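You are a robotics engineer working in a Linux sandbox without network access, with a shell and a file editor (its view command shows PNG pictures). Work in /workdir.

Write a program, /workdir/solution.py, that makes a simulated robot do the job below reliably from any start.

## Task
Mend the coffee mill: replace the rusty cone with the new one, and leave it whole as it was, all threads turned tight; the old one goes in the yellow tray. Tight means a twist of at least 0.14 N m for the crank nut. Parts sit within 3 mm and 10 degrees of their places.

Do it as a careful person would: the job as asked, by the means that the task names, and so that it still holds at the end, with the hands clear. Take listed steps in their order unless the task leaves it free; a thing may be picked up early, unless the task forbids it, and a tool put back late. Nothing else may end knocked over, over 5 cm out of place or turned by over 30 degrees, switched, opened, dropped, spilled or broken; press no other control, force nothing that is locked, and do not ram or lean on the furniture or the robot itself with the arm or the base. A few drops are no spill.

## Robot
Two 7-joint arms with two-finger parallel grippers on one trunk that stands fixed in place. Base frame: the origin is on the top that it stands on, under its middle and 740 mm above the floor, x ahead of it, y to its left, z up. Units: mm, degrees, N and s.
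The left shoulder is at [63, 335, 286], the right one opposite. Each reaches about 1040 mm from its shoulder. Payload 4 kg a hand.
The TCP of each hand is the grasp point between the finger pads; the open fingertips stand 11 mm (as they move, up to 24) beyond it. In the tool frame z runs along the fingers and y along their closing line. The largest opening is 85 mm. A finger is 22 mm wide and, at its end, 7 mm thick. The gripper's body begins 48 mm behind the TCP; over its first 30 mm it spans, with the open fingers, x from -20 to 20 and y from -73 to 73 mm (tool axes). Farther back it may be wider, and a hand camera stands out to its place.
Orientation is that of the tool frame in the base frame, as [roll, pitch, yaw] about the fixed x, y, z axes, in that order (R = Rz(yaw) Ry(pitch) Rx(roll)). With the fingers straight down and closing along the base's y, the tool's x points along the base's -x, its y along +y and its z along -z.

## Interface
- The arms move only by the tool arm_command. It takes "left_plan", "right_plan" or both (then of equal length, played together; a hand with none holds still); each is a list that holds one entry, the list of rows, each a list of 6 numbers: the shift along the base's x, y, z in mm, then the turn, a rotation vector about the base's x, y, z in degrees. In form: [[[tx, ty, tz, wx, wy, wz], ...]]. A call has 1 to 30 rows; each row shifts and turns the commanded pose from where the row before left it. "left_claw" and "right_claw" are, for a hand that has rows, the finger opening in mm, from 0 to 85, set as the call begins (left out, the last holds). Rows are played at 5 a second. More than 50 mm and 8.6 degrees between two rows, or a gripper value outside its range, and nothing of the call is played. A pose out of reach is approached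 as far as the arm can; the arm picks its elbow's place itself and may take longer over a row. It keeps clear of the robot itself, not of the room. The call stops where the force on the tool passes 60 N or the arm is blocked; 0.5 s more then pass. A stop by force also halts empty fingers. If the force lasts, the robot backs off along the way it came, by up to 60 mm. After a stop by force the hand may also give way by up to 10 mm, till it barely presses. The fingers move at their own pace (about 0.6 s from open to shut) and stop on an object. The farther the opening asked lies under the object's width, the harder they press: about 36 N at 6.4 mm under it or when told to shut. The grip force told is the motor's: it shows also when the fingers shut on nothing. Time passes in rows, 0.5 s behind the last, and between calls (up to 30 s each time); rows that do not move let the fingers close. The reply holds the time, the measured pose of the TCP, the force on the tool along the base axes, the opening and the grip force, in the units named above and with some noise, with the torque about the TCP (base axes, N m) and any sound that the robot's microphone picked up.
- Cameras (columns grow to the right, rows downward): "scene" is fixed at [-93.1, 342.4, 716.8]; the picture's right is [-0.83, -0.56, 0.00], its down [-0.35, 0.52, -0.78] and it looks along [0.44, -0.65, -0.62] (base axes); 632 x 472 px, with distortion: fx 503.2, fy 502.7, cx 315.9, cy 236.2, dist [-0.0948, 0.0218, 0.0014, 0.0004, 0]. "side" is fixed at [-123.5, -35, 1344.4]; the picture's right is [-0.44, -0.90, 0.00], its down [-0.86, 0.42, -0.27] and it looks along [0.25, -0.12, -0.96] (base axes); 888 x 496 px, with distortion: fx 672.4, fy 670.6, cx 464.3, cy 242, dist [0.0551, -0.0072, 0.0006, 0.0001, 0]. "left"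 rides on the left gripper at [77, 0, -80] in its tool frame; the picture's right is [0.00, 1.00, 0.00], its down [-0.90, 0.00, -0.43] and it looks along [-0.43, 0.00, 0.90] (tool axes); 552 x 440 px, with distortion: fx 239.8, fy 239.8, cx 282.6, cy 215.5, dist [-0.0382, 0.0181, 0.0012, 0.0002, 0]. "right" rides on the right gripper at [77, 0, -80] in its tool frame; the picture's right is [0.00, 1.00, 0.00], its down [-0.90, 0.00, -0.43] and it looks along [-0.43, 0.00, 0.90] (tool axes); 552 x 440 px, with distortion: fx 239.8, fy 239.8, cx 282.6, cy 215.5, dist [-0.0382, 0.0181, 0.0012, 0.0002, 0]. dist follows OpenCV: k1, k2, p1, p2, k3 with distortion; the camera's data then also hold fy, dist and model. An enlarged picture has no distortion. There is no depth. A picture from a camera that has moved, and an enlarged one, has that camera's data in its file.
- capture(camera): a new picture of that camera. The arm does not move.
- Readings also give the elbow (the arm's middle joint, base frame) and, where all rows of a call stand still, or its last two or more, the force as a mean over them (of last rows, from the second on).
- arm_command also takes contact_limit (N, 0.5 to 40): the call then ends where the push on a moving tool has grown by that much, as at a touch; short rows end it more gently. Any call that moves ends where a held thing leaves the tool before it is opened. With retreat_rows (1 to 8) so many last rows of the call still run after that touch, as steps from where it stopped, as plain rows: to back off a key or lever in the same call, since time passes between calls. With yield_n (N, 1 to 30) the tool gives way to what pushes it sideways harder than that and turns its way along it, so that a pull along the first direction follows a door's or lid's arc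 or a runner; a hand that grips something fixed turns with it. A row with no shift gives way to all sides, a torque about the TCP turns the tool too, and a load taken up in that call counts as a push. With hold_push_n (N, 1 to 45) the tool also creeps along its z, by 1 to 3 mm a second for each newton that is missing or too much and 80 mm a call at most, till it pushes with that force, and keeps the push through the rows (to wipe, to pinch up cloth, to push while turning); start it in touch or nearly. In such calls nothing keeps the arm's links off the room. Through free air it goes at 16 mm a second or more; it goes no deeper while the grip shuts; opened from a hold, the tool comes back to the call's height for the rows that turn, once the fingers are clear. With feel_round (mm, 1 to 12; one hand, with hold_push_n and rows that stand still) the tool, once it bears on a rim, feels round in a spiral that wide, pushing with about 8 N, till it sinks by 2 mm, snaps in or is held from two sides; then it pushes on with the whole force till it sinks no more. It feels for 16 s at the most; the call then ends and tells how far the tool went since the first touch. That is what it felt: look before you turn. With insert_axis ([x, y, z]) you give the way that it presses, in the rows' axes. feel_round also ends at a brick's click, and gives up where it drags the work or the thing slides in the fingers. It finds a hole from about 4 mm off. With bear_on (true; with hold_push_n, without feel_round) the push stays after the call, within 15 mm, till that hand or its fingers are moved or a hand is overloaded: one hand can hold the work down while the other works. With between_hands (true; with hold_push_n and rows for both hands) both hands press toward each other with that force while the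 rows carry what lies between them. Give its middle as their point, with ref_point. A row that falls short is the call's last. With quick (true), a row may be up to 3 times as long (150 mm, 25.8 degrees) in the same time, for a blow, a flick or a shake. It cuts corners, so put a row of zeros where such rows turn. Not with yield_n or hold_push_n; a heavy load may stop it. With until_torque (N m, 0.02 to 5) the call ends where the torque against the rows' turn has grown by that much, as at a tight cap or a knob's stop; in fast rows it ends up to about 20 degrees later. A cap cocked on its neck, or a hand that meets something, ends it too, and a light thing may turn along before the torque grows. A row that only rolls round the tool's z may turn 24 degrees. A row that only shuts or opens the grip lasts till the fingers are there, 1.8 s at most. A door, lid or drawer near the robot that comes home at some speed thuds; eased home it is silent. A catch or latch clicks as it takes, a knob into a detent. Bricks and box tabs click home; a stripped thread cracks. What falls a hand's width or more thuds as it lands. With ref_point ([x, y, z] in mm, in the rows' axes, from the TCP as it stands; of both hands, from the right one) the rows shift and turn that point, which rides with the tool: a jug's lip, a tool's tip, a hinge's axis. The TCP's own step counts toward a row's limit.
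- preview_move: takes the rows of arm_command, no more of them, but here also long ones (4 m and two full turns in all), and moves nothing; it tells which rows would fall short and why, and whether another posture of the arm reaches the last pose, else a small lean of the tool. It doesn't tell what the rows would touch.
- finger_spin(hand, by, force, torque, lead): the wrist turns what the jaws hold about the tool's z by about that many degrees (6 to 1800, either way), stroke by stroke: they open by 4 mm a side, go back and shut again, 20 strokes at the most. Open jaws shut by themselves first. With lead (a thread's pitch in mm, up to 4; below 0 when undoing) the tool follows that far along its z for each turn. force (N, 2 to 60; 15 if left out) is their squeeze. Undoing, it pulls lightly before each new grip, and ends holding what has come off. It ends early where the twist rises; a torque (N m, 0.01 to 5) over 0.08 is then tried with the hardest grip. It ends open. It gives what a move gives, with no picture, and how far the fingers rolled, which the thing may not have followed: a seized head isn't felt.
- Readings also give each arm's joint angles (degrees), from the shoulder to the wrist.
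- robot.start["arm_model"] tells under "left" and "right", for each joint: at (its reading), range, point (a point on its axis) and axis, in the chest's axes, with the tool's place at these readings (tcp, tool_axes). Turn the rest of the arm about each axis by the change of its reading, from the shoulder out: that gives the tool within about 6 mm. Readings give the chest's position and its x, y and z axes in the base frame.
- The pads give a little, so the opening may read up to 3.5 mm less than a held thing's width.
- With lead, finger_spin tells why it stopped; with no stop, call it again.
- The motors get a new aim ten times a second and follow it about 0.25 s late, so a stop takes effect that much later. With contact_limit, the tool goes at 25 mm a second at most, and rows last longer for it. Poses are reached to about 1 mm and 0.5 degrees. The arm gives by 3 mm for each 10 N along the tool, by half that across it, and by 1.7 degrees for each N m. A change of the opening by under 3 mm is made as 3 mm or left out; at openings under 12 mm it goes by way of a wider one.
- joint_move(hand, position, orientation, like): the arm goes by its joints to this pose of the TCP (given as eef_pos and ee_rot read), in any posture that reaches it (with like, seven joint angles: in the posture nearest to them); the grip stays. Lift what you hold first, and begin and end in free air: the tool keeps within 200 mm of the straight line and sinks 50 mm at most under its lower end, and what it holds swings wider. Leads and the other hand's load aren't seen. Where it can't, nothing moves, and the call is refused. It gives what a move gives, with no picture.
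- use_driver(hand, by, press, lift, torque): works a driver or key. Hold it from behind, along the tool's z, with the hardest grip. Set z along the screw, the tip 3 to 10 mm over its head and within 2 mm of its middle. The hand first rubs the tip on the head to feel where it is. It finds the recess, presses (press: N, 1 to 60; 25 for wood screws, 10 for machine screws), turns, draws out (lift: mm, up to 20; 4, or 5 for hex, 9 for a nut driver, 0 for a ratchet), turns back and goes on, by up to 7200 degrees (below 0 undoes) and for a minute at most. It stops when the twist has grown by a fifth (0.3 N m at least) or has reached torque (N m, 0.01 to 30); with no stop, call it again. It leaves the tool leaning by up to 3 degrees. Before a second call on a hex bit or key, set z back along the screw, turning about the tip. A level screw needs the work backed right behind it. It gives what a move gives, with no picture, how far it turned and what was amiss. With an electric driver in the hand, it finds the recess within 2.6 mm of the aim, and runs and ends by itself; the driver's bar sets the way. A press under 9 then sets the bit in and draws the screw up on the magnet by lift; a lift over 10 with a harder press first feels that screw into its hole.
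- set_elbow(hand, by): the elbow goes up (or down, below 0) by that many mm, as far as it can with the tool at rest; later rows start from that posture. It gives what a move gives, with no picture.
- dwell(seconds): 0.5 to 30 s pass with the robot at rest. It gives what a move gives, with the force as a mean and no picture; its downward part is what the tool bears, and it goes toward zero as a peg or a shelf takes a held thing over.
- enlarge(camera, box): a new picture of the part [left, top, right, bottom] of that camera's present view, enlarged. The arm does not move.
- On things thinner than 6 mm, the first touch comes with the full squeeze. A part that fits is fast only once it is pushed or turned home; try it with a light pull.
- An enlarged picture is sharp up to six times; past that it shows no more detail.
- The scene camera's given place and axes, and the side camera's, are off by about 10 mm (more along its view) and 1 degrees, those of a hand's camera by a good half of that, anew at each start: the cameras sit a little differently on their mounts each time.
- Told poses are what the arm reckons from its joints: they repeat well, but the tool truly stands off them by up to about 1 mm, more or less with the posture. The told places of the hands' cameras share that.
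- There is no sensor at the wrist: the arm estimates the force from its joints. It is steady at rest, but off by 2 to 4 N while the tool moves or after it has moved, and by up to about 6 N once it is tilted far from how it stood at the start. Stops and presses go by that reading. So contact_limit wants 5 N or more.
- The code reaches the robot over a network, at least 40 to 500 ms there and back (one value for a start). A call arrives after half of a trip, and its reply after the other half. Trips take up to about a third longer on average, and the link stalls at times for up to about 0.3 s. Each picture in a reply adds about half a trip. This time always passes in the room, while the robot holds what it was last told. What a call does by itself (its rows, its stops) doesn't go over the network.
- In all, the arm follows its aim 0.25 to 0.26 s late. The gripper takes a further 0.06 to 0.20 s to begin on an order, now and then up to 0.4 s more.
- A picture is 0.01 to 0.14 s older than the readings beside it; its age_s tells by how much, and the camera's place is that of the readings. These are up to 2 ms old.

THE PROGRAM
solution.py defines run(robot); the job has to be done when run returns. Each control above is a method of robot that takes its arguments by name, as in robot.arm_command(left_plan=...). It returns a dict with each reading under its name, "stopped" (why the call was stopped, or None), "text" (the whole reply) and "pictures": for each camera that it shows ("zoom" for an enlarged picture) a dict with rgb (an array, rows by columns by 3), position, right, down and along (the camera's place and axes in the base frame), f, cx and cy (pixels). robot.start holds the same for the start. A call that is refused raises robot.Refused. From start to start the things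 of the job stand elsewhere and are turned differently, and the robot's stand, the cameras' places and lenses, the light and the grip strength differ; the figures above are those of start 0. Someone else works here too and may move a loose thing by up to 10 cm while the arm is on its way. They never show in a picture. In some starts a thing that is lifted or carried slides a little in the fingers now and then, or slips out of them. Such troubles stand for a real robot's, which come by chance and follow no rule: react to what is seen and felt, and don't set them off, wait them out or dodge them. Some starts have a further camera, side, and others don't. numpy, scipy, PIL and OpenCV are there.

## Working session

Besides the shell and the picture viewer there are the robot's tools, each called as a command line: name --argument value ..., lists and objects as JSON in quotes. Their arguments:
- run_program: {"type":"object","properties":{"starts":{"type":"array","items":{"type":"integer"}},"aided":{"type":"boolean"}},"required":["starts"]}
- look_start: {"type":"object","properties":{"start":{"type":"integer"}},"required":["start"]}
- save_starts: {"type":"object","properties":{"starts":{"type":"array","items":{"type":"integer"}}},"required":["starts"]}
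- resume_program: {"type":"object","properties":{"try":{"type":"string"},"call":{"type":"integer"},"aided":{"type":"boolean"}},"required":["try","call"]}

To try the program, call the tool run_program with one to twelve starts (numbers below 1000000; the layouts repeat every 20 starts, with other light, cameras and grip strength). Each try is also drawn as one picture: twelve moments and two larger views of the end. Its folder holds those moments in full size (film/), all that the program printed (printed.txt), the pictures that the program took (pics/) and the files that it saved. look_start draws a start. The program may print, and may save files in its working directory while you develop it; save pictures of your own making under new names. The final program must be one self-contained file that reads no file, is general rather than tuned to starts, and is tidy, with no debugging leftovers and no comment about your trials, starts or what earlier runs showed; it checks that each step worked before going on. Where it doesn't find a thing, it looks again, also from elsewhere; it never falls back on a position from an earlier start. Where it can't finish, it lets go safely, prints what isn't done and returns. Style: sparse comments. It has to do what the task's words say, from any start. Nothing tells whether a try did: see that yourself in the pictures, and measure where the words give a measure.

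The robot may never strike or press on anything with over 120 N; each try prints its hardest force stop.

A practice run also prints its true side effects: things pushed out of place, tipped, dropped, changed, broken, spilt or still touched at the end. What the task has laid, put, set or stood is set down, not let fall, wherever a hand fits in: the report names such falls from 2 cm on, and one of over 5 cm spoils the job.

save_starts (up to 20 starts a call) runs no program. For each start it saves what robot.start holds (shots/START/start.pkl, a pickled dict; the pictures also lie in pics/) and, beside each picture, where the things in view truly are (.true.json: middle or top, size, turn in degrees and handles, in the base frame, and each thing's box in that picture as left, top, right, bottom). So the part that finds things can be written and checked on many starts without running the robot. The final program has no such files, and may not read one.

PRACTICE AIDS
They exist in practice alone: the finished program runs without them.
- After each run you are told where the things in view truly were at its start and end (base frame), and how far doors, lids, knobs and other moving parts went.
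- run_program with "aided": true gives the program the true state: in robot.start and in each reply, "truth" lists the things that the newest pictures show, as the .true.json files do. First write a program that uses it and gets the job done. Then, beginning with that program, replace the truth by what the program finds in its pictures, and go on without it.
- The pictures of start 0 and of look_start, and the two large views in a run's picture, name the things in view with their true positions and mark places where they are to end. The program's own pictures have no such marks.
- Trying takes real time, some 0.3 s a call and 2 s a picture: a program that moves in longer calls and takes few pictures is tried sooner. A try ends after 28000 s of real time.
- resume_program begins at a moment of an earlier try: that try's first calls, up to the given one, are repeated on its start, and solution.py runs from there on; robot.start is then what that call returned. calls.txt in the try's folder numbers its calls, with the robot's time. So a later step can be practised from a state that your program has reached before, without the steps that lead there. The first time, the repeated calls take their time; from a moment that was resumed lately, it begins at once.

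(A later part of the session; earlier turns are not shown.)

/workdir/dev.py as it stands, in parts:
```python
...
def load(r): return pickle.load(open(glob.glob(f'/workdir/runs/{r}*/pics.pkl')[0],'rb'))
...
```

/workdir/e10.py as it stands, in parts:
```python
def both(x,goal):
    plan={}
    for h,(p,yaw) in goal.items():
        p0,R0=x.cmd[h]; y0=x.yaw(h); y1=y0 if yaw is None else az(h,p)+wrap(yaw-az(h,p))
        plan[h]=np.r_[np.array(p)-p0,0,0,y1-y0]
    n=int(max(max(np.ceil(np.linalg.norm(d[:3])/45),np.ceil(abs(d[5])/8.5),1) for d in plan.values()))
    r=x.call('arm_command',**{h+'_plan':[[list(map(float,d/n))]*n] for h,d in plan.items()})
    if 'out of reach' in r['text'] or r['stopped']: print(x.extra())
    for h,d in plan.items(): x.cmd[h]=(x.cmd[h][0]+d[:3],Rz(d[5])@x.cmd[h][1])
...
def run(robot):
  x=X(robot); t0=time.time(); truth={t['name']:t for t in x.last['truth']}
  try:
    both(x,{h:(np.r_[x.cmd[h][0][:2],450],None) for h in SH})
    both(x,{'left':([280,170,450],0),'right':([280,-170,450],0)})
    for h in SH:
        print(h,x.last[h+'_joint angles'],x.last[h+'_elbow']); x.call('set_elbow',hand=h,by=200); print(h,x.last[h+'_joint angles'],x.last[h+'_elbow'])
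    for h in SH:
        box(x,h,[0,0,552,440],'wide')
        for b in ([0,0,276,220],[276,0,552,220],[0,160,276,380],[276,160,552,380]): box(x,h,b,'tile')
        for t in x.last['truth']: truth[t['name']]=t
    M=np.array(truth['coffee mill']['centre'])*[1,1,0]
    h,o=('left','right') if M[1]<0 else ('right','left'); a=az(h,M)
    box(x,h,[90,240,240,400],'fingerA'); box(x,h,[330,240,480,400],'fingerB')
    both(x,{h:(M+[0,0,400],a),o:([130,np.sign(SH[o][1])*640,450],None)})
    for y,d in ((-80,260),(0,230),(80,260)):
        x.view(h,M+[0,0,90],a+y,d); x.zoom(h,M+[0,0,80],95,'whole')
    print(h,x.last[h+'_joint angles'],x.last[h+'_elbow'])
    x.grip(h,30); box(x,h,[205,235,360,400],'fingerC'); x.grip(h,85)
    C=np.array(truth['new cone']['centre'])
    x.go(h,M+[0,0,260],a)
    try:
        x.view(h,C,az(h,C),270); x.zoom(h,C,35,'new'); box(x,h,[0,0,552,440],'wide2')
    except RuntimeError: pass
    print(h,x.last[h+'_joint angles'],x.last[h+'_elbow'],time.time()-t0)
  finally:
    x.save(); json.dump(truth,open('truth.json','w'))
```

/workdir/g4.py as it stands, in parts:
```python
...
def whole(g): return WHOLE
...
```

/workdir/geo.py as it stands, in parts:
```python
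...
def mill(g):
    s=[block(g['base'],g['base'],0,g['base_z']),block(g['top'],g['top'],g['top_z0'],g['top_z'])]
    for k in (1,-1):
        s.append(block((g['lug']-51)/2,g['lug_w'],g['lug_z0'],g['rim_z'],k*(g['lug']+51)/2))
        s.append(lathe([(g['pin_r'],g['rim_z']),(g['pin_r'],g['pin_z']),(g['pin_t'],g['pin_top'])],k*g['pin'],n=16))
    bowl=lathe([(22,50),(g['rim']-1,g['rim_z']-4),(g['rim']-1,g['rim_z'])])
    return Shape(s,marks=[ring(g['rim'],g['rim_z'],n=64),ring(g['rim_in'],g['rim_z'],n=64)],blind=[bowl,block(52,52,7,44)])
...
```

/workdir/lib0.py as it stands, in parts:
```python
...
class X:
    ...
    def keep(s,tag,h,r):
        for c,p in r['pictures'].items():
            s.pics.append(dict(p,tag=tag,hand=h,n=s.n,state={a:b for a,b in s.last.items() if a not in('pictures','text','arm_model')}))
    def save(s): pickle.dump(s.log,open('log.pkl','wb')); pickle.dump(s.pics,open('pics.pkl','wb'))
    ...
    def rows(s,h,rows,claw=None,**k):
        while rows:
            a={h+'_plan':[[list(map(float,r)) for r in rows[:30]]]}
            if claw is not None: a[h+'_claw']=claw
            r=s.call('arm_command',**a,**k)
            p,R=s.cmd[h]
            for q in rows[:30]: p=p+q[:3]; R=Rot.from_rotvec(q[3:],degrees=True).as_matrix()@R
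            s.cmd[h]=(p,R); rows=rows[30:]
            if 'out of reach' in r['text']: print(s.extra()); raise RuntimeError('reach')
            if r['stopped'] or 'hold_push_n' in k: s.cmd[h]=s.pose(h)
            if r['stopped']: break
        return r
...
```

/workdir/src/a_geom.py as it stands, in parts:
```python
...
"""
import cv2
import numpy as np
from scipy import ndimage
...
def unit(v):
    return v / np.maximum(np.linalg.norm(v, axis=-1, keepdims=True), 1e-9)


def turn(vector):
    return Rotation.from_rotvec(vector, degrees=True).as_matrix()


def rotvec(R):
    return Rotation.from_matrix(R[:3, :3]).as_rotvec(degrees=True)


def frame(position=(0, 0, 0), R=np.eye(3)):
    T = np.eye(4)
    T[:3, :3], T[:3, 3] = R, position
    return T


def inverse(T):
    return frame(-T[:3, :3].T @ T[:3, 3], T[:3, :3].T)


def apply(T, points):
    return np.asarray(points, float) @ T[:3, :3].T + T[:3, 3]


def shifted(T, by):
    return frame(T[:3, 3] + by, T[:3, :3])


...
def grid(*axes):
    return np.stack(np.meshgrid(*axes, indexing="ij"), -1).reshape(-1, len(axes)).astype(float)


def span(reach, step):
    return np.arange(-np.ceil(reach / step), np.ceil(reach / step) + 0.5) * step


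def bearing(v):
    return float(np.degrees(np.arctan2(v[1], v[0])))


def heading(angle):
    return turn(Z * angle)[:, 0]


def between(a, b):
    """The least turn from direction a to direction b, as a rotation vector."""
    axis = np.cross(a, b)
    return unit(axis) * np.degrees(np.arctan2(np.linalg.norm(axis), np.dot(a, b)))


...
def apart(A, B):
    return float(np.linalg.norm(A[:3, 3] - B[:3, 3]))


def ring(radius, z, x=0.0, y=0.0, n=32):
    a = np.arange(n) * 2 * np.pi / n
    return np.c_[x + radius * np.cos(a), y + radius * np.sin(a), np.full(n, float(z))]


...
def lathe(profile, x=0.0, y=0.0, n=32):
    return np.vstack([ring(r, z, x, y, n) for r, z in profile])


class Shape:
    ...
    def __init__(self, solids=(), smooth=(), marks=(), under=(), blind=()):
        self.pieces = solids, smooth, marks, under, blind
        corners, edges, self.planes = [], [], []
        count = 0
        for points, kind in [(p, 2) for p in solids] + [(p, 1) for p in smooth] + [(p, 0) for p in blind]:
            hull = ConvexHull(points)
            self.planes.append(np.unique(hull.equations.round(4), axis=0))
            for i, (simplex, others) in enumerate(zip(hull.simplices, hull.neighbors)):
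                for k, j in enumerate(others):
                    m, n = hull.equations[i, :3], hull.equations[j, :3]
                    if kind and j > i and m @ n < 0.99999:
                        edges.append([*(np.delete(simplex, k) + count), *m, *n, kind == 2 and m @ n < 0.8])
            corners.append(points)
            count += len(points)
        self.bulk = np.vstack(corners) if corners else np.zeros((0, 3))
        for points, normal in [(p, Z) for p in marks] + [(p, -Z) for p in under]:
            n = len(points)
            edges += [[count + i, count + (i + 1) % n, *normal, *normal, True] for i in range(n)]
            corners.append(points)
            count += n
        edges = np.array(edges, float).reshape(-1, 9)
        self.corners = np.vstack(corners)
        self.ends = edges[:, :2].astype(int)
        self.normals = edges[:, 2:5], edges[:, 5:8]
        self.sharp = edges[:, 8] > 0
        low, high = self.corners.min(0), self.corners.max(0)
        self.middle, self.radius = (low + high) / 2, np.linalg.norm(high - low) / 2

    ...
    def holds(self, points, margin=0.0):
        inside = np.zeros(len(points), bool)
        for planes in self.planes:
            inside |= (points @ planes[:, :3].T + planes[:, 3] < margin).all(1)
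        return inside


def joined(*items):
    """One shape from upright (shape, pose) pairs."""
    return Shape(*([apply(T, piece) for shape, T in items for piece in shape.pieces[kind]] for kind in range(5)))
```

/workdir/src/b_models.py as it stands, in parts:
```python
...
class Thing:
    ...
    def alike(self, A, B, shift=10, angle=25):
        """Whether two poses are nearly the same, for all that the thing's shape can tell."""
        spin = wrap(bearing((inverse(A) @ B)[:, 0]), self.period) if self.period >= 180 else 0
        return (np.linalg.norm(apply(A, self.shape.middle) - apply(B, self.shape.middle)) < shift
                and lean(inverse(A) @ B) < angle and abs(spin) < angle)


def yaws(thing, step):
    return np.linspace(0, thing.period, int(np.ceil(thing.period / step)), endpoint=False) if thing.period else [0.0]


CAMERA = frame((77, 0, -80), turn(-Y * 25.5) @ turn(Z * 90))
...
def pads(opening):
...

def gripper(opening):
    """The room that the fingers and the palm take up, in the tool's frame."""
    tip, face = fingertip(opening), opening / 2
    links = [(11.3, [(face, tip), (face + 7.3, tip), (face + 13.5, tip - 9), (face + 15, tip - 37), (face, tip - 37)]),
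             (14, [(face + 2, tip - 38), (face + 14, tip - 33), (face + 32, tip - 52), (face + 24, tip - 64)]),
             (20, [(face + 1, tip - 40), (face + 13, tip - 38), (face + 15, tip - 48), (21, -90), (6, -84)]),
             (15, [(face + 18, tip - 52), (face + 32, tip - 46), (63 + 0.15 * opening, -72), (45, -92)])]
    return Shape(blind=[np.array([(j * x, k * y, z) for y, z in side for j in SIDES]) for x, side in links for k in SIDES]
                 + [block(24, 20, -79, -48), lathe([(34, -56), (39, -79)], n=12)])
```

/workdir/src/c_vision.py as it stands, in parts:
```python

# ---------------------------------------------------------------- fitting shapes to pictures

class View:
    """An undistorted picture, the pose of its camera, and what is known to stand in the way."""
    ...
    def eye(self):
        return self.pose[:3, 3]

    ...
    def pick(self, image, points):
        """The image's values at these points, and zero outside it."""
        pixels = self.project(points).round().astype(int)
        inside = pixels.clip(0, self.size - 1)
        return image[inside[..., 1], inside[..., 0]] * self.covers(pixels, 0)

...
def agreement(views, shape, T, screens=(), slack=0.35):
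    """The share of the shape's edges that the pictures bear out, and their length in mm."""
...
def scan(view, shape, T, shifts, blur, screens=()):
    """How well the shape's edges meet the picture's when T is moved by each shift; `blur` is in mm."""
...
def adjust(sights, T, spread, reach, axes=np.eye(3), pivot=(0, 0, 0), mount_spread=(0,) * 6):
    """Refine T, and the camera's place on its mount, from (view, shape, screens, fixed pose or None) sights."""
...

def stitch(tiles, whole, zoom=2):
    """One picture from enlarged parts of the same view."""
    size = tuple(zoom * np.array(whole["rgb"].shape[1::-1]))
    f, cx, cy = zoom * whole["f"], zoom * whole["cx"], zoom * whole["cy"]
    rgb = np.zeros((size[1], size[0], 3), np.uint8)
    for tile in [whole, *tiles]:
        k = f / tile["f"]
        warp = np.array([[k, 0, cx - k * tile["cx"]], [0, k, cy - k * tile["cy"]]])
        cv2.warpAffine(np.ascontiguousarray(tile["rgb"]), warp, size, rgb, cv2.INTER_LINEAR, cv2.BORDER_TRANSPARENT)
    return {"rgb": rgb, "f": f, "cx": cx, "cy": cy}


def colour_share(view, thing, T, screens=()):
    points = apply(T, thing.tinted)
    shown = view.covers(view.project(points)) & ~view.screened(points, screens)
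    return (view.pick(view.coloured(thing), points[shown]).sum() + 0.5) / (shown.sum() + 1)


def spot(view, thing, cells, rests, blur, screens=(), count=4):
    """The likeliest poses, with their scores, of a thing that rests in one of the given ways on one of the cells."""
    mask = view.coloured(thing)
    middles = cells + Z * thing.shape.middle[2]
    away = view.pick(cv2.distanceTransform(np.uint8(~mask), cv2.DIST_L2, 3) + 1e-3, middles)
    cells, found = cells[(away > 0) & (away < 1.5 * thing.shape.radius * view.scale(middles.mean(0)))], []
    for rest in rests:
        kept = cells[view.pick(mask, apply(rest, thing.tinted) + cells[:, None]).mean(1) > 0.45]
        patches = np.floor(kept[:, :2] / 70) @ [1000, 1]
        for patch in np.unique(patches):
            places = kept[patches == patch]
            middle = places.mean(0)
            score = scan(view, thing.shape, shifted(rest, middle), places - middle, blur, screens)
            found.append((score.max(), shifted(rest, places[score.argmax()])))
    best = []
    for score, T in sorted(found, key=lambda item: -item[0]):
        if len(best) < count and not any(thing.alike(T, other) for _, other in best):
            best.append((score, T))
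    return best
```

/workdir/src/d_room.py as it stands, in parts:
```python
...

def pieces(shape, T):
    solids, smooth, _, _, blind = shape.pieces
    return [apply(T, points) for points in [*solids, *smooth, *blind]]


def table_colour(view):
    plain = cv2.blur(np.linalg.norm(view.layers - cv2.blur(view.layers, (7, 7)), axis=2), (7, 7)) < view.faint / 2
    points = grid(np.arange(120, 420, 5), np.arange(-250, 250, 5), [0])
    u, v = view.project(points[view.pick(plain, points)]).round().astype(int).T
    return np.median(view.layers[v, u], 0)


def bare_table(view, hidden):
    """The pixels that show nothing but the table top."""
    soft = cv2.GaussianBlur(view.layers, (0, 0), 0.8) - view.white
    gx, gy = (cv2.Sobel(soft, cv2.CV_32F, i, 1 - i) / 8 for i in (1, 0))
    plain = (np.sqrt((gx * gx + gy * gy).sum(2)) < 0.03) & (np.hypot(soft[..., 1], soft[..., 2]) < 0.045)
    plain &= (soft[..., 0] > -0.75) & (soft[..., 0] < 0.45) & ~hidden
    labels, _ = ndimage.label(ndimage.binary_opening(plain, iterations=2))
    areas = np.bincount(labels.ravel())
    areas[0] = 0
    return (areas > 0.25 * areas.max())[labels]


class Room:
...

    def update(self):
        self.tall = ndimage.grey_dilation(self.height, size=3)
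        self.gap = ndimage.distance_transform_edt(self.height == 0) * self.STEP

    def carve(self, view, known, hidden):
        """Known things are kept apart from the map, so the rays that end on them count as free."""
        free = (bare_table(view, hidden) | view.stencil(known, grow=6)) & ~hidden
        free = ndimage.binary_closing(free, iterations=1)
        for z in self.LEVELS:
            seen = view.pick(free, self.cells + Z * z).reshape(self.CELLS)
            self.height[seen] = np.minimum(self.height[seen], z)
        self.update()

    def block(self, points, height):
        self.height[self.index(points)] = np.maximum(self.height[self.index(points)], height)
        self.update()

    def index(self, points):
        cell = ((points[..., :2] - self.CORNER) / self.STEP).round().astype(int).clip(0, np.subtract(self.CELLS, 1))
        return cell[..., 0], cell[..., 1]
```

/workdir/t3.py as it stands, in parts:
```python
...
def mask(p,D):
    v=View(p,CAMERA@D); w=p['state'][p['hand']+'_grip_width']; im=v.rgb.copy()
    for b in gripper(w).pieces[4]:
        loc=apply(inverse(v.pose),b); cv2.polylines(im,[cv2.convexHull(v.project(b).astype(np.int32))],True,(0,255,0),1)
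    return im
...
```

View /workdir/view/a.png

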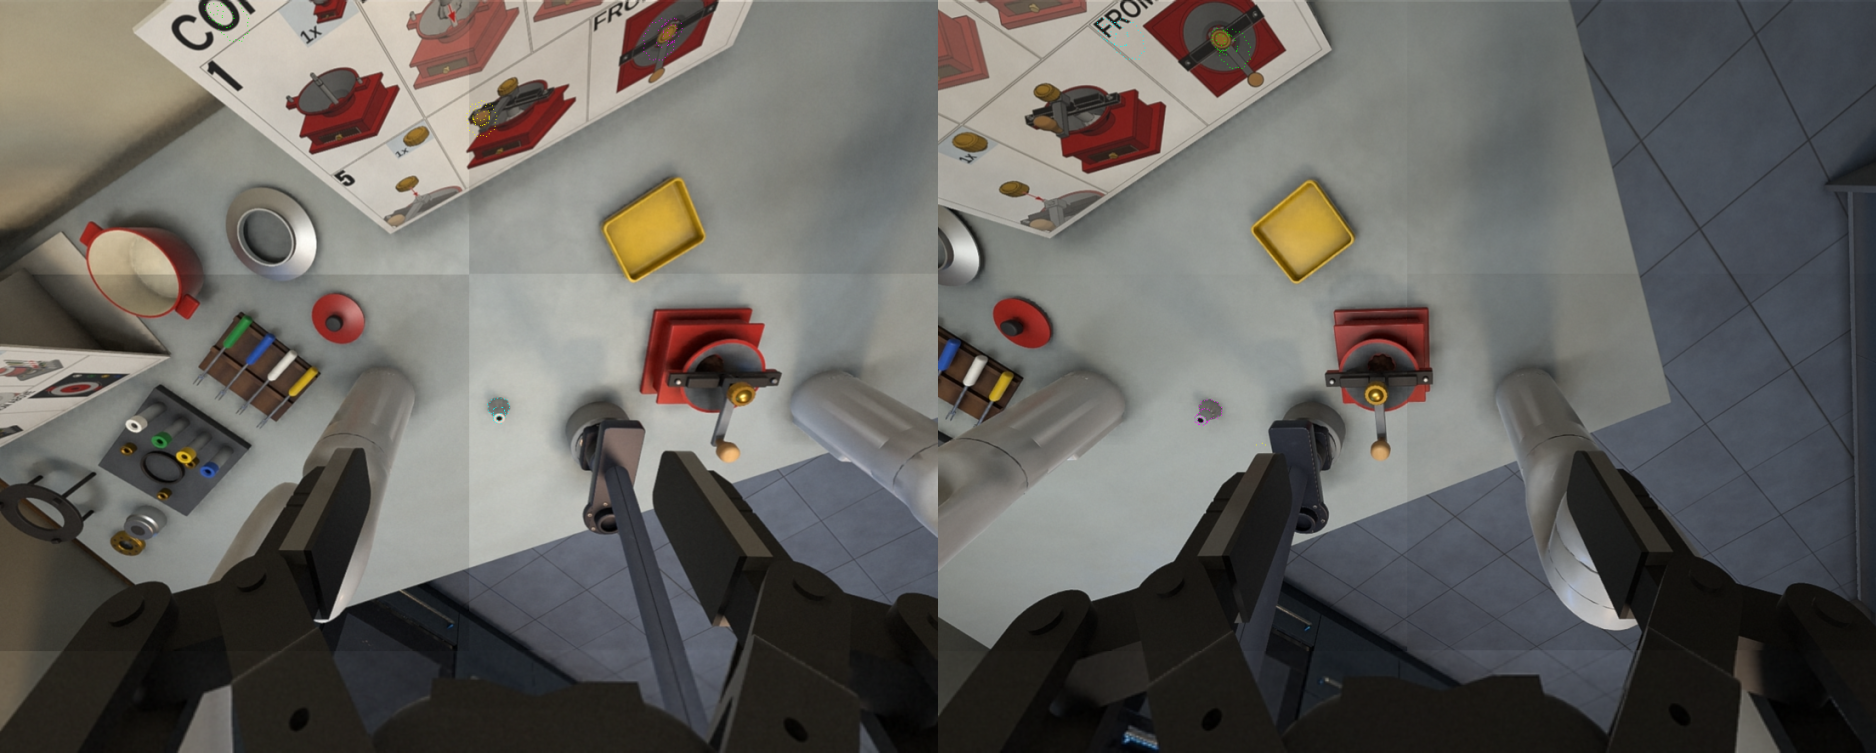

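```bash
cd /workdir && python - <<'E'
s=open('src/c_vision.py').read()
i=s.index('def stitch('); j=s.index('def colour_share(')
s=s[:i]+'''def stitch(tiles, whole, zoom=2):
    """One sharp picture from enlarged parts of a view, each brought to the exposure of the whole."""
    size = tuple(zoom * np.array(whole["rgb"].shape[1::-1]))
    f, cx, cy = zoom * whole["f"], zoom * whole["cx"], zoom * whole["cy"]
    rgb = None
    for tile in [whole, *tiles]:
        k = f / tile["f"]
        warp = np.array([[k, 0, cx - k * tile["cx"]], [0, k, cy - k * tile["cy"]]])
        laid = cv2.warpAffine(np.dstack([tile["rgb"], np.ones_like(tile["rgb"][..., 0])]).astype(np.float32), warp, size)
        if rgb is None:
            rgb = laid[..., :3]
        inside = laid[..., 3] > 0.99
        rgb[inside] = laid[inside, :3] * np.median((rgb[inside] + 1) / (laid[inside, :3] + 1))
    return {"rgb": rgb.clip(0, 255).astype(np.uint8), "f": f, "cx": cx, "cy": cy}


'''+s[j:]
s=s.replace('''def spot(view, thing, cells, rests, blur, screens=(), count=4):
    """The likeliest poses, with their scores, of a thing that rests in one of the given ways on one of the cells."""
''','''def spot(view, thing, cells, rests, blur, bare, screens=(), count=4):
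    """The likeliest poses of a thing that rests, in one of the given ways, on one of the cells amid bare table."""
''')
s=s.replace('''            found.append((score.max(), shifted(rest, places[score.argmax()])))
''','''            T = shifted(rest, places[score.argmax()])
            around = ring(1.3 * thing.shape.radius + 8, 0, *apply(T, thing.shape.middle)[:2])
            found.append((score.max() * (0.5 + min(view.pick(bare, around).mean(), 0.5)), T))
''')
s=s.replace('''    for score, T in sorted(found, key=lambda item: -item[0]):
        if len(best) < count and not any(thing.alike(T, other) for _, other in best):
            best.append((score, T))
''','''    for _, T in sorted(found, key=lambda item: -item[0]):
        if len(best) < count and not any(thing.alike(T, other) for other in best):
            best.append(T)
''')
open('src/c_vision.py','w').write(s)

s=open('src/a_geom.py').read()
s=s.replace('''        inside = np.zeros(len(points), bool)
        for planes in self.planes:
            inside |= (points @ planes[:, :3].T + planes[:, 3] < margin).all(1)
        return inside
''','''        inside = np.zeros(len(points), bool)
        for planes, (low, high) in zip(self.planes, self.boxes):
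            near = np.flatnonzero(((points > low - margin) & (points < high + margin)).all(1))
            inside[near] |= (points[near] @ planes[:, :3].T + planes[:, 3] < margin).all(1)
        return inside
''').replace("corners, edges, self.planes = [], [], []","corners, edges, self.planes, self.boxes = [], [], [], []").replace('''            for i, (simplex''','''            self.boxes.append((hull.min_bound, hull.max_bound))
            for i, (simplex''').replace("import cv2\n","from functools import lru_cache\n\nimport cv2\n")
s=s.replace('''def joined(''','''def pieces(shape, T=np.eye(4)):
    solids, smooth, _, _, blind = shape.pieces
    return [apply(T, points) for points in [*solids, *smooth, *blind]]


def speckle(solids, step):
    """Points about `step` mm apart that stand for these convex solids."""
    points = []
    for corners in solids:
        for a, b, c in corners[ConvexHull(corners).simplices]:
            n = int(max(np.linalg.norm(b - a), np.linalg.norm(c - a), np.linalg.norm(c - b)) / step) + 1
            parts = grid(np.arange(n + 1), np.arange(n + 1)) / n
            points.append(a + parts[parts.sum(1) < 1.001] @ [b - a, c - a])
    points = np.vstack(points)
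    points = points[np.argsort(-np.linalg.norm(points - points.mean(0), axis=1))]
    return points[np.unique((points / step).round(), axis=0, return_index=True)[1]]


def joined(''')
open('src/a_geom.py','w').write(s)

s=open('src/d_room.py').read()
i=s.index('def pieces('); j=s.index('def table_colour')
s=s[:i]+s[j:]
s=s.replace('''    soft = cv2.GaussianBlur(view.layers, (0, 0), 0.8) - view.white
    gx, gy = (cv2.Sobel(soft, cv2.CV_32F, i, 1 - i) / 8 for i in (1, 0))
''','''    zoom = max(view.f / 240, 1.0)
    soft = cv2.GaussianBlur(view.layers, (0, 0), 0.8 * zoom) - view.white
    gx, gy = (cv2.Sobel(soft, cv2.CV_32F, i, 1 - i) * zoom / 8 for i in (1, 0))
''').replace("iterations=2))\n    areas","iterations=round(2 * zoom)))\n    areas").replace("(soft[..., 0] > -0.75) & (soft[..., 0] < 0.45)","(np.abs(soft[..., 0]) < 0.9)")
i=s.index('    def update(self)')
s=s[:i]+'''    def update(self):
        self.tall, self.wide = (ndimage.grey_dilation(self.height, size=size) for size in (2, 7))

    def carve(self, view, free):
        for z in self.LEVELS:
            seen = view.pick(free, self.cells + Z * z).reshape(self.CELLS)
            self.height[seen] = np.minimum(self.height[seen], z)
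        self.update()

    def block(self, centre, radius, height):
        inside = np.linalg.norm(self.cells[:, :2] - centre[:2], axis=1).reshape(self.CELLS) < radius
        self.height[inside] = np.maximum(self.height[inside], height)
        self.update()

    def index(self, points):
        cell = ((points[..., :2] - self.CORNER) / self.STEP).round().astype(int).clip(0, np.subtract(self.CELLS, 1))
        return cell[..., 0], cell[..., 1]

    def gaps(self, known):
        """How far each cell lies from anything but bare table."""
        taken = np.uint8(self.height > 0)
        for points in known:
            cv2.fillConvexPoly(taken, cv2.convexHull(np.int32(np.c_[self.index(points)[::-1]])), 1)
        return ndimage.distance_transform_edt(taken == 0) * self.STEP

    def crowding(self, poses, points, known):
        """For each pose, how many of the points would touch something, and how many would come near."""
        world = (points @ poses[:, :3, :3].transpose(0, 2, 1) + poses[:, None, :3, 3]).reshape(-1, 3)
        cell = self.index(world)
        touch = world[:, 2] < self.tall[cell] - 0.5
        near = (world[:, 2] < self.wide[cell] + 10) & (self.wide[cell] > 0)
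        for shape, T in known:
            close = np.flatnonzero(np.linalg.norm(world - apply(T, shape.middle), axis=1) < shape.radius + 12)
            local = apply(inverse(T), world[close])
            around = shape.holds(local, 10)
            near[close[around]] = True
            touch[close[around]] |= shape.holds(local[around], 1.5)
        return touch.reshape(len(poses), -1).sum(1), near.reshape(len(poses), -1).sum(1)
'''
open('src/d_room.py','w').write(s)

s=open('src/b_models.py').read()
s=s.replace("def gripper(opening):","@lru_cache(maxsize=None)\ndef gripper(opening):")
s=s.replace('''def yaws(thing''','''class Part(Thing):
    """A part of the mill. The pads take it, `width` apart, at the height `grip` on its axis."""

    def __init__(self, name, shape, period, tinted, colour, seat, grip, width):
        super().__init__(name, shape, period, tinted, colour)
        self.seat, self.grip, self.width = seat, grip, width
        self.opening = round(width + 15)
        self.points = speckle(pieces(shape), 7)


def yaws(thing''')
s+='''

@lru_cache(maxsize=None)
def hand_points(opening):
    """Points of the whole hand, with its camera, for keeping it clear of things."""
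    fingers = pieces(gripper(opening))
    rest = [lathe([(45, -80), (45, -230)], n=10), block(26, 46, -112, -68, 70)]
    return np.vstack([speckle([fingers[0], fingers[1]], 6), speckle(fingers[2:] + rest, 20)])
'''
open('src/b_models.py','w').write(s)
E
cat > src/e_arm.py <<'E'


# ---------------------------------------------------------------- the arms

WRIST, UPPER_ARM, FOREARM = 309.5, 420.8, 314.4


class Hindered(Exception):
    """A step did not go as planned, and may be tried again."""


class Dropped(Hindered):
    """The part has left the fingers."""


class Unfinished(Exception):
    """The job cannot go on."""


def tool(position, yaw, tilt=0.0):
    """Fingers down, the camera towards `yaw`; a positive tilt points the fingers to the camera's side."""
    return frame(position, turn(Z * yaw) @ np.diag([1.0, -1.0, -1.0]) @ turn(Y * tilt))


def backed(T, by):
    return T @ frame((0, 0, -by))


def eased(n):
    return (1 - np.cos(np.arange(1, n + 1) * np.pi / n)) / 2


def straight(A, B, pace=45.0):
    twist = rotvec(B @ inverse(A))
    n = int(np.ceil(1.58 * max(apart(A, B) / pace, np.linalg.norm(twist) / 8.4, 0.1)))
    return [frame(A[:3, 3] + t * (B[:3, 3] - A[:3, 3]), turn(t * twist) @ A[:3, :3]) for t in eased(n)]


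def rows_of(poses):
    return [np.r_[B[:3, 3] - A[:3, 3], rotvec(B @ inverse(A))].tolist() for A, B in zip(poses, poses[1:])]


class Arm:
    def __init__(self, robot, readings, name):
        self.robot, self.readings, self.name = robot, readings, name
        joints = robot.start["arm_model"][name]["point"]
        self.shoulder = np.add(readings["chest position"], (*joints[0][:2], joints[1][2]))
        self.side = np.sign(self.shoulder[1])
        self.lens = robot.start["pictures"][name]
        self.mount, self.white, self.pad_sights = CAMERA, 0.0, []
        self.aim = self.pose
        self.part = self.held = None

    def read(self, what):
        return np.array(self.readings[f"{self.name}_{what}"], float)

    @property
    def pose(self):
        return frame(self.read("eef_pos"), Rotation.from_euler("xyz", self.read("ee_rot"), degrees=True).as_matrix())

    @property
    def opening(self):
        return float(self.read("grip_width"))

    def call(self, control, **arguments):
        reply = getattr(self.robot, control)(**arguments)
        self.readings.update({key: value for key, value in reply.items() if key != "pictures"})
        if "hand" in arguments:
            self.aim = self.pose
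        return reply

    # moving

    def play(self, poses, claw=None, **options):
        """Follow the poses, one to a row. Tells why the arm stopped short, if it did."""
        if claw is not None:
            options[f"{self.name}_claw"] = float(claw)
        for i in range(0, len(poses), 30):
            chunk = poses[i:i + 30]
            reply = self.call("arm_command", **{f"{self.name}_plan": [rows_of([self.aim, *chunk])]}, **options)
            stop = reply["stopped"] or ("out of reach" if "out of reach" in reply["text"] else None)
            self.aim = self.pose if stop or "hold_push_n" in options else chunk[-1]
            if self.part and (self.opening < self.part.width - 6 or "left the tool" in (stop or "")):
                self.part.pose = self.pose @ self.held
                name, self.part = self.part.name, None
                raise Dropped(f"the {name} slipped out of the fingers")
            if stop:
                return stop
        return None

    def follow(self, poses, claw=None, **options):
        stop = self.play(poses, claw, **options)
        if stop:
            raise Hindered(f"the {self.name} arm stopped: {stop}")

    def line(self, goal, pace=45.0, claw=None):
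        self.follow(straight(self.aim, goal, pace), claw)

    def settle(self, goal, within=0.4):
        self.line(goal)
        for _ in range(3):
            if apart(self.pose, goal) < within and np.linalg.norm(rotvec(goal @ inverse(self.pose))) < 0.4:
                break
            self.aim = self.pose
            self.line(goal)

    def feel(self, goal, limit, **options):
        """Go slowly towards the goal. Tells whether something was in the way."""
        n = int(apart(self.aim, goal) / 4) + 1
        step = (goal[:3, 3] - self.aim[:3, 3]) / n
        poses = [frame(self.aim[:3, 3] + i * step, goal[:3, :3]) for i in range(1, n + 1)]
        return self.play(poses, contact_limit=limit, **options) is not None

    def grip(self, opening):
        self.play([self.aim], opening)

    def release(self, opening):
        self.part = None
        self.grip(opening)

    def polar(self, T):
        """A pose as the wrist's distance and bearing, the TCP's height, and the tool's lean and roll."""
        wrist = apply(T, (0, 0, -WRIST)) - self.shoulder
        R = turn(-Z * bearing(wrist)) @ T[:3, :3]
        tip = between(-Z, R[:, 2])
        return np.array([np.hypot(*wrist[:2]), bearing(wrist), T[2, 3], *tip[:2], bearing((turn(-tip) @ R)[:, 0])])

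    def from_polar(self, out, azimuth, z, tip_x, tip_y, roll):
        R = turn(Z * azimuth) @ turn((tip_x, tip_y, 0)) @ tool((0, 0, 0), roll)[:3, :3]
        return frame((*(self.shoulder + out * heading(azimuth) + WRIST * R[:, 2])[:2], z), R)

    def swing(self, A, B):
        """A way round the arm's own base, on which the wrist keeps clear of the end of its roll."""
        a, b = self.polar(A), self.polar(B)
        if abs(a[5]) > 130 and a[5] * self.read("joint angles")[6] * self.side > 0:
            a[5] -= 360 * np.sign(a[5])
        n = 1
        while True:
            poses = [self.from_polar(*(a + t * (b - a))) for t in eased(n)]
            rows = np.array(rows_of([A, *poses]))
            excess = max(np.linalg.norm(rows[:, :3], axis=1).max() / 48, np.linalg.norm(rows[:, 3:], axis=1).max() / 8.4)
            if excess <= 1:
                return poses
            n = int(n * excess) + 1

    def reaches(self, poses):
        marks = [self.aim, *poses[::-1][::len(poses) // 25 + 1][::-1]]
        return "every row is in reach" in self.robot.preview_move(**{f"{self.name}_plan": [rows_of(marks)]})["text"]

    def raise_elbow(self):
        wrist, elbow = apply(self.pose, (0, 0, -WRIST)) - self.shoulder, self.read("elbow") - self.shoulder
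        if abs(elbow @ heading(bearing(wrist) + 90)) > 120:
            self.call("set_elbow", hand=self.name, by=200)

    def strain(self, poses):
        """How hard each pose is for the arm: 0 in the middle of its range, 1 at its ends."""
        def angle(a, b):
            return np.degrees(np.arccos(np.clip((unit(a) * unit(b)).sum(-1), -1, 1)))

        along = poses[:, :3, 2]
        wrist = poses[:, :3, 3] - WRIST * along - self.shoulder
        out, far = np.linalg.norm(wrist[:, :2], axis=1), np.linalg.norm(wrist, axis=1)
        pitch = np.arctan2(wrist[:, 2], out) - np.arccos(np.clip(
            (far ** 2 + FOREARM ** 2 - UPPER_ARM ** 2) / (2 * far * FOREARM), -1, 1))
        outward = unit(wrist * [1, 1, 0])
        forearm = outward * np.cos(pitch)[:, None] + Z * np.sin(pitch)[:, None]
        hinge, bend = np.cross(forearm, along), angle(forearm, along)
        return np.max([(far - 480) / 235, (440 - far) / 175, (340 - out) / 130, (bend - 70) / 42, (60 - bend) / 45,
                       angle(hinge, np.cross(Z, outward)) / 70, angle(hinge, -poses[:, :3, 1]) / 122], 0)

    def links(self):
        joints = [self.shoulder * [1, 1, 0], self.shoulder, self.read("elbow"), apply(self.pose, (0, 0, -WRIST)),
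                  apply(self.pose, (0, 0, -60))]
        ball = lathe([(38, -45), (60, 0), (38, 45)], n=8)
        return [np.vstack([ball + a, ball + b]) for a, b in zip(joints, joints[1:])]

    # looking

    def enlarge(self, box):
        return self.robot.enlarge(camera=self.name, box=[int(round(b)) for b in box])["pictures"]["zoom"]

    def closeup(self, points, margin):
        """An enlarged picture of these points of the tool's frame, with a margin in mm."""
        local = apply(inverse(self.mount), points)
        depth = np.maximum(local[:, 2:], 20)
        pixels = local[:, :2] / depth * self.lens["f"] + [self.lens["cx"], self.lens["cy"]]
        size = np.array(self.lens["rgb"].shape[1::-1])
        low, high = pixels.min(0).clip(0, size), pixels.max(0).clip(0, size)
        half = np.clip((((high - low) / 2 + margin * self.lens["f"] / depth.mean()) / size).max(), 1 / 11, 0.5) * size
        middle = ((low + high) / 2).clip(half, size - half)
        return self.enlarge([*(middle - half), *(middle + half)])

    def view(self, picture):
        return View(picture, self.pose @ self.mount, [(gripper(round(self.opening)), self.pose)], self.white)

    def see(self, points, margin=8.0):
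        return self.view(self.closeup(apply(inverse(self.pose), points), margin))

    def see_all(self, sharp=False):
        height, width = self.lens["rgb"].shape[:2]
        picture = self.enlarge([0, 0, width, height])
        if sharp:
            corners = grid([0, width / 2], [0, 0.4 * height])
            picture = stitch([self.enlarge([u, v, u + width / 2, v + height / 2]) for u, v in corners], picture)
        return self.view(picture)

    def calibrate(self):
        """Find the camera's place on the hand from the look of the finger pads."""
        self.grip(85)
        shape = pads(self.opening)
        self.mount = CAMERA
        view = View(self.closeup(np.vstack(shape.pieces[0]), 14), CAMERA)
        shifts = grid(span(13, 1.5), span(13, 1.5), span(24, 3))
        self.mount = CAMERA @ frame(shifts[scan(view, shape, np.eye(4), -shifts @ CAMERA[:3, :3].T, 1.2).argmax()])
        sights = [(View(self.closeup(plate, 7), self.mount), shape, (), np.eye(4)) for plate in shape.pieces[0]]
        self.grip(30)
        shape = pads(self.opening)
        sights.append((View(self.closeup(np.vstack(shape.pieces[0]), 7), self.mount), shape, (), np.eye(4)))
        self.grip(85)
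        self.mount = self.mount @ adjust(sights, np.eye(4), (0,) * 6, 2.5, mount_spread=(3, 3, 5, 0.5, 0.5, 0.5))[1]
        self.pad_sights = sights
        return np.mean([agreement([view], shape, np.eye(4))[0] for view, shape, _, _ in sights]) > 0.42
E
python - <<'E'
import pickle,numpy as np
for n in range(20):
    s=pickle.load(open(f'/workdir/shots/{n}/start.pkl','rb')); print(n,s['left_eef_pos'],s['left_joint angles'][6],s['right_eef_pos'],s['right_joint angles'][6],s['chest position'],s['pictures']['left']['rgb'].shape,round(s['pictures']['left']['f']))
E
grep -h -i -A3 "preview" runs/*/printed.txt | head
```

```text
0 [541.3, -49.1, 290.1] 135.2 [422.1, -622.7, 327.3] -133.5 [0.1, 0.0, 285.9] (440, 552, 3) 240
1 [415.5, 199.0, 350.3] 142.3 [362.9, -98.3, 412.1] 142.7 [0.0, -0.1, 285.8] (440, 552, 3) 240
2 [453.8, 73.6, 341.6] 141.5 [325.9, -324.1, 414.0] 142.1 [0.0, -0.0, 285.9] (440, 552, 3) 240
3 [348.2, 142.0, 379.8] 144.9 [423.5, -179.5, 316.9] 137.5 [-0.2, -0.1, 285.9] (440, 552, 3) 240
4 [456.9, -47.2, 403.4] 138.6 [422.9, -539.7, 340.5] -139.8 [-0.2, 0.1, 285.9] (440, 552, 3) 240
5 [443.1, 122.1, 341.8] 141.6 [393.2, -238.4, 388.4] 143.8 [-0.2, -0.1, 285.8] (440, 552, 3) 240
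6 [541.8, -31.4, 289.2] 137.5 [436.3, -483.9, 417.8] -142.4 [0.0, -0.0, 285.7] (440, 552, 3) 240
7 [358.0, 514.6, 383.0] -145.4 [376.0, -1.3, 354.5] 134.3 [0.0, -0.1, 285.9] (440, 552, 3) 240
8 [543.2, 2.5, 328.2] 140.1 [362.0, -456.1, 331.1] -155.9 [-0.1, 0.0, 285.9] (440, 552, 3) 240
9 [458.7, 29.3, 413.5] 137.2 [318.9, -199.7, 404.8] 153.0 [0.0, -0.0, 285.8] (440, 552, 3) 240
10 [369.2, 72.8, 368.5] 136.2 [306.2, -218.4, 408.7] 143.2 [-0.1, 0.2, 285.7] (440, 552, 3) 240
11 [370.7, -63.4, 419.8] 112.0 [396.8, -535.2, 403.6] -139.6 [-0.2, -0.2, 285.8] (440, 552, 3) 240
12 [387.9, 246.1, 368.0] 151.4 [374.5, -38.2, 351.3] 137.4 [-0.0, 0.1, 285.8] (440, 552, 3) 240
13 [402.3, 222.7, 322.1] 158.4 [362.9, -97.3, 375.2] 139.5 [-0.1, 0.1, 285.6] (440, 552, 3) 240
14 [456.5, 295.1, 330.5] 159.6 [368.0, -76.6, 342.8] 137.2 [0.0, -0.0, 285.8] (440, 552, 3) 240
15 [358.2, 115.5, 393.7] 140.8 [407.8, -212.9, 359.2] 150.9 [0.1, -0.1, 285.7] (440, 552, 3) 240
16 [458.6, 292.0, 331.9] 161.4 [440.5, -132.2, 332.6] 139.6 [0.0, 0.0, 285.7] (440, 552, 3) 240
17 [407.7, 211.4, 345.2] 133.4 [350.6, -135.7, 374.1] 144.0 [-0.2, -0.0, 285.8] (440, 552, 3) 240
18 [326.5, 187.0, 413.3] 152.2 [433.1, -155.0, 340.6] 145.7 [0.0, 0.1, 285.9] (440, 552, 3) 240
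19 [441.3, 128.6, 314.4] 142.6 [451.9, -300.7, 335.2] 142.5 [-0.2, -0.2, 285.8] (440, 552, 3) 240
```

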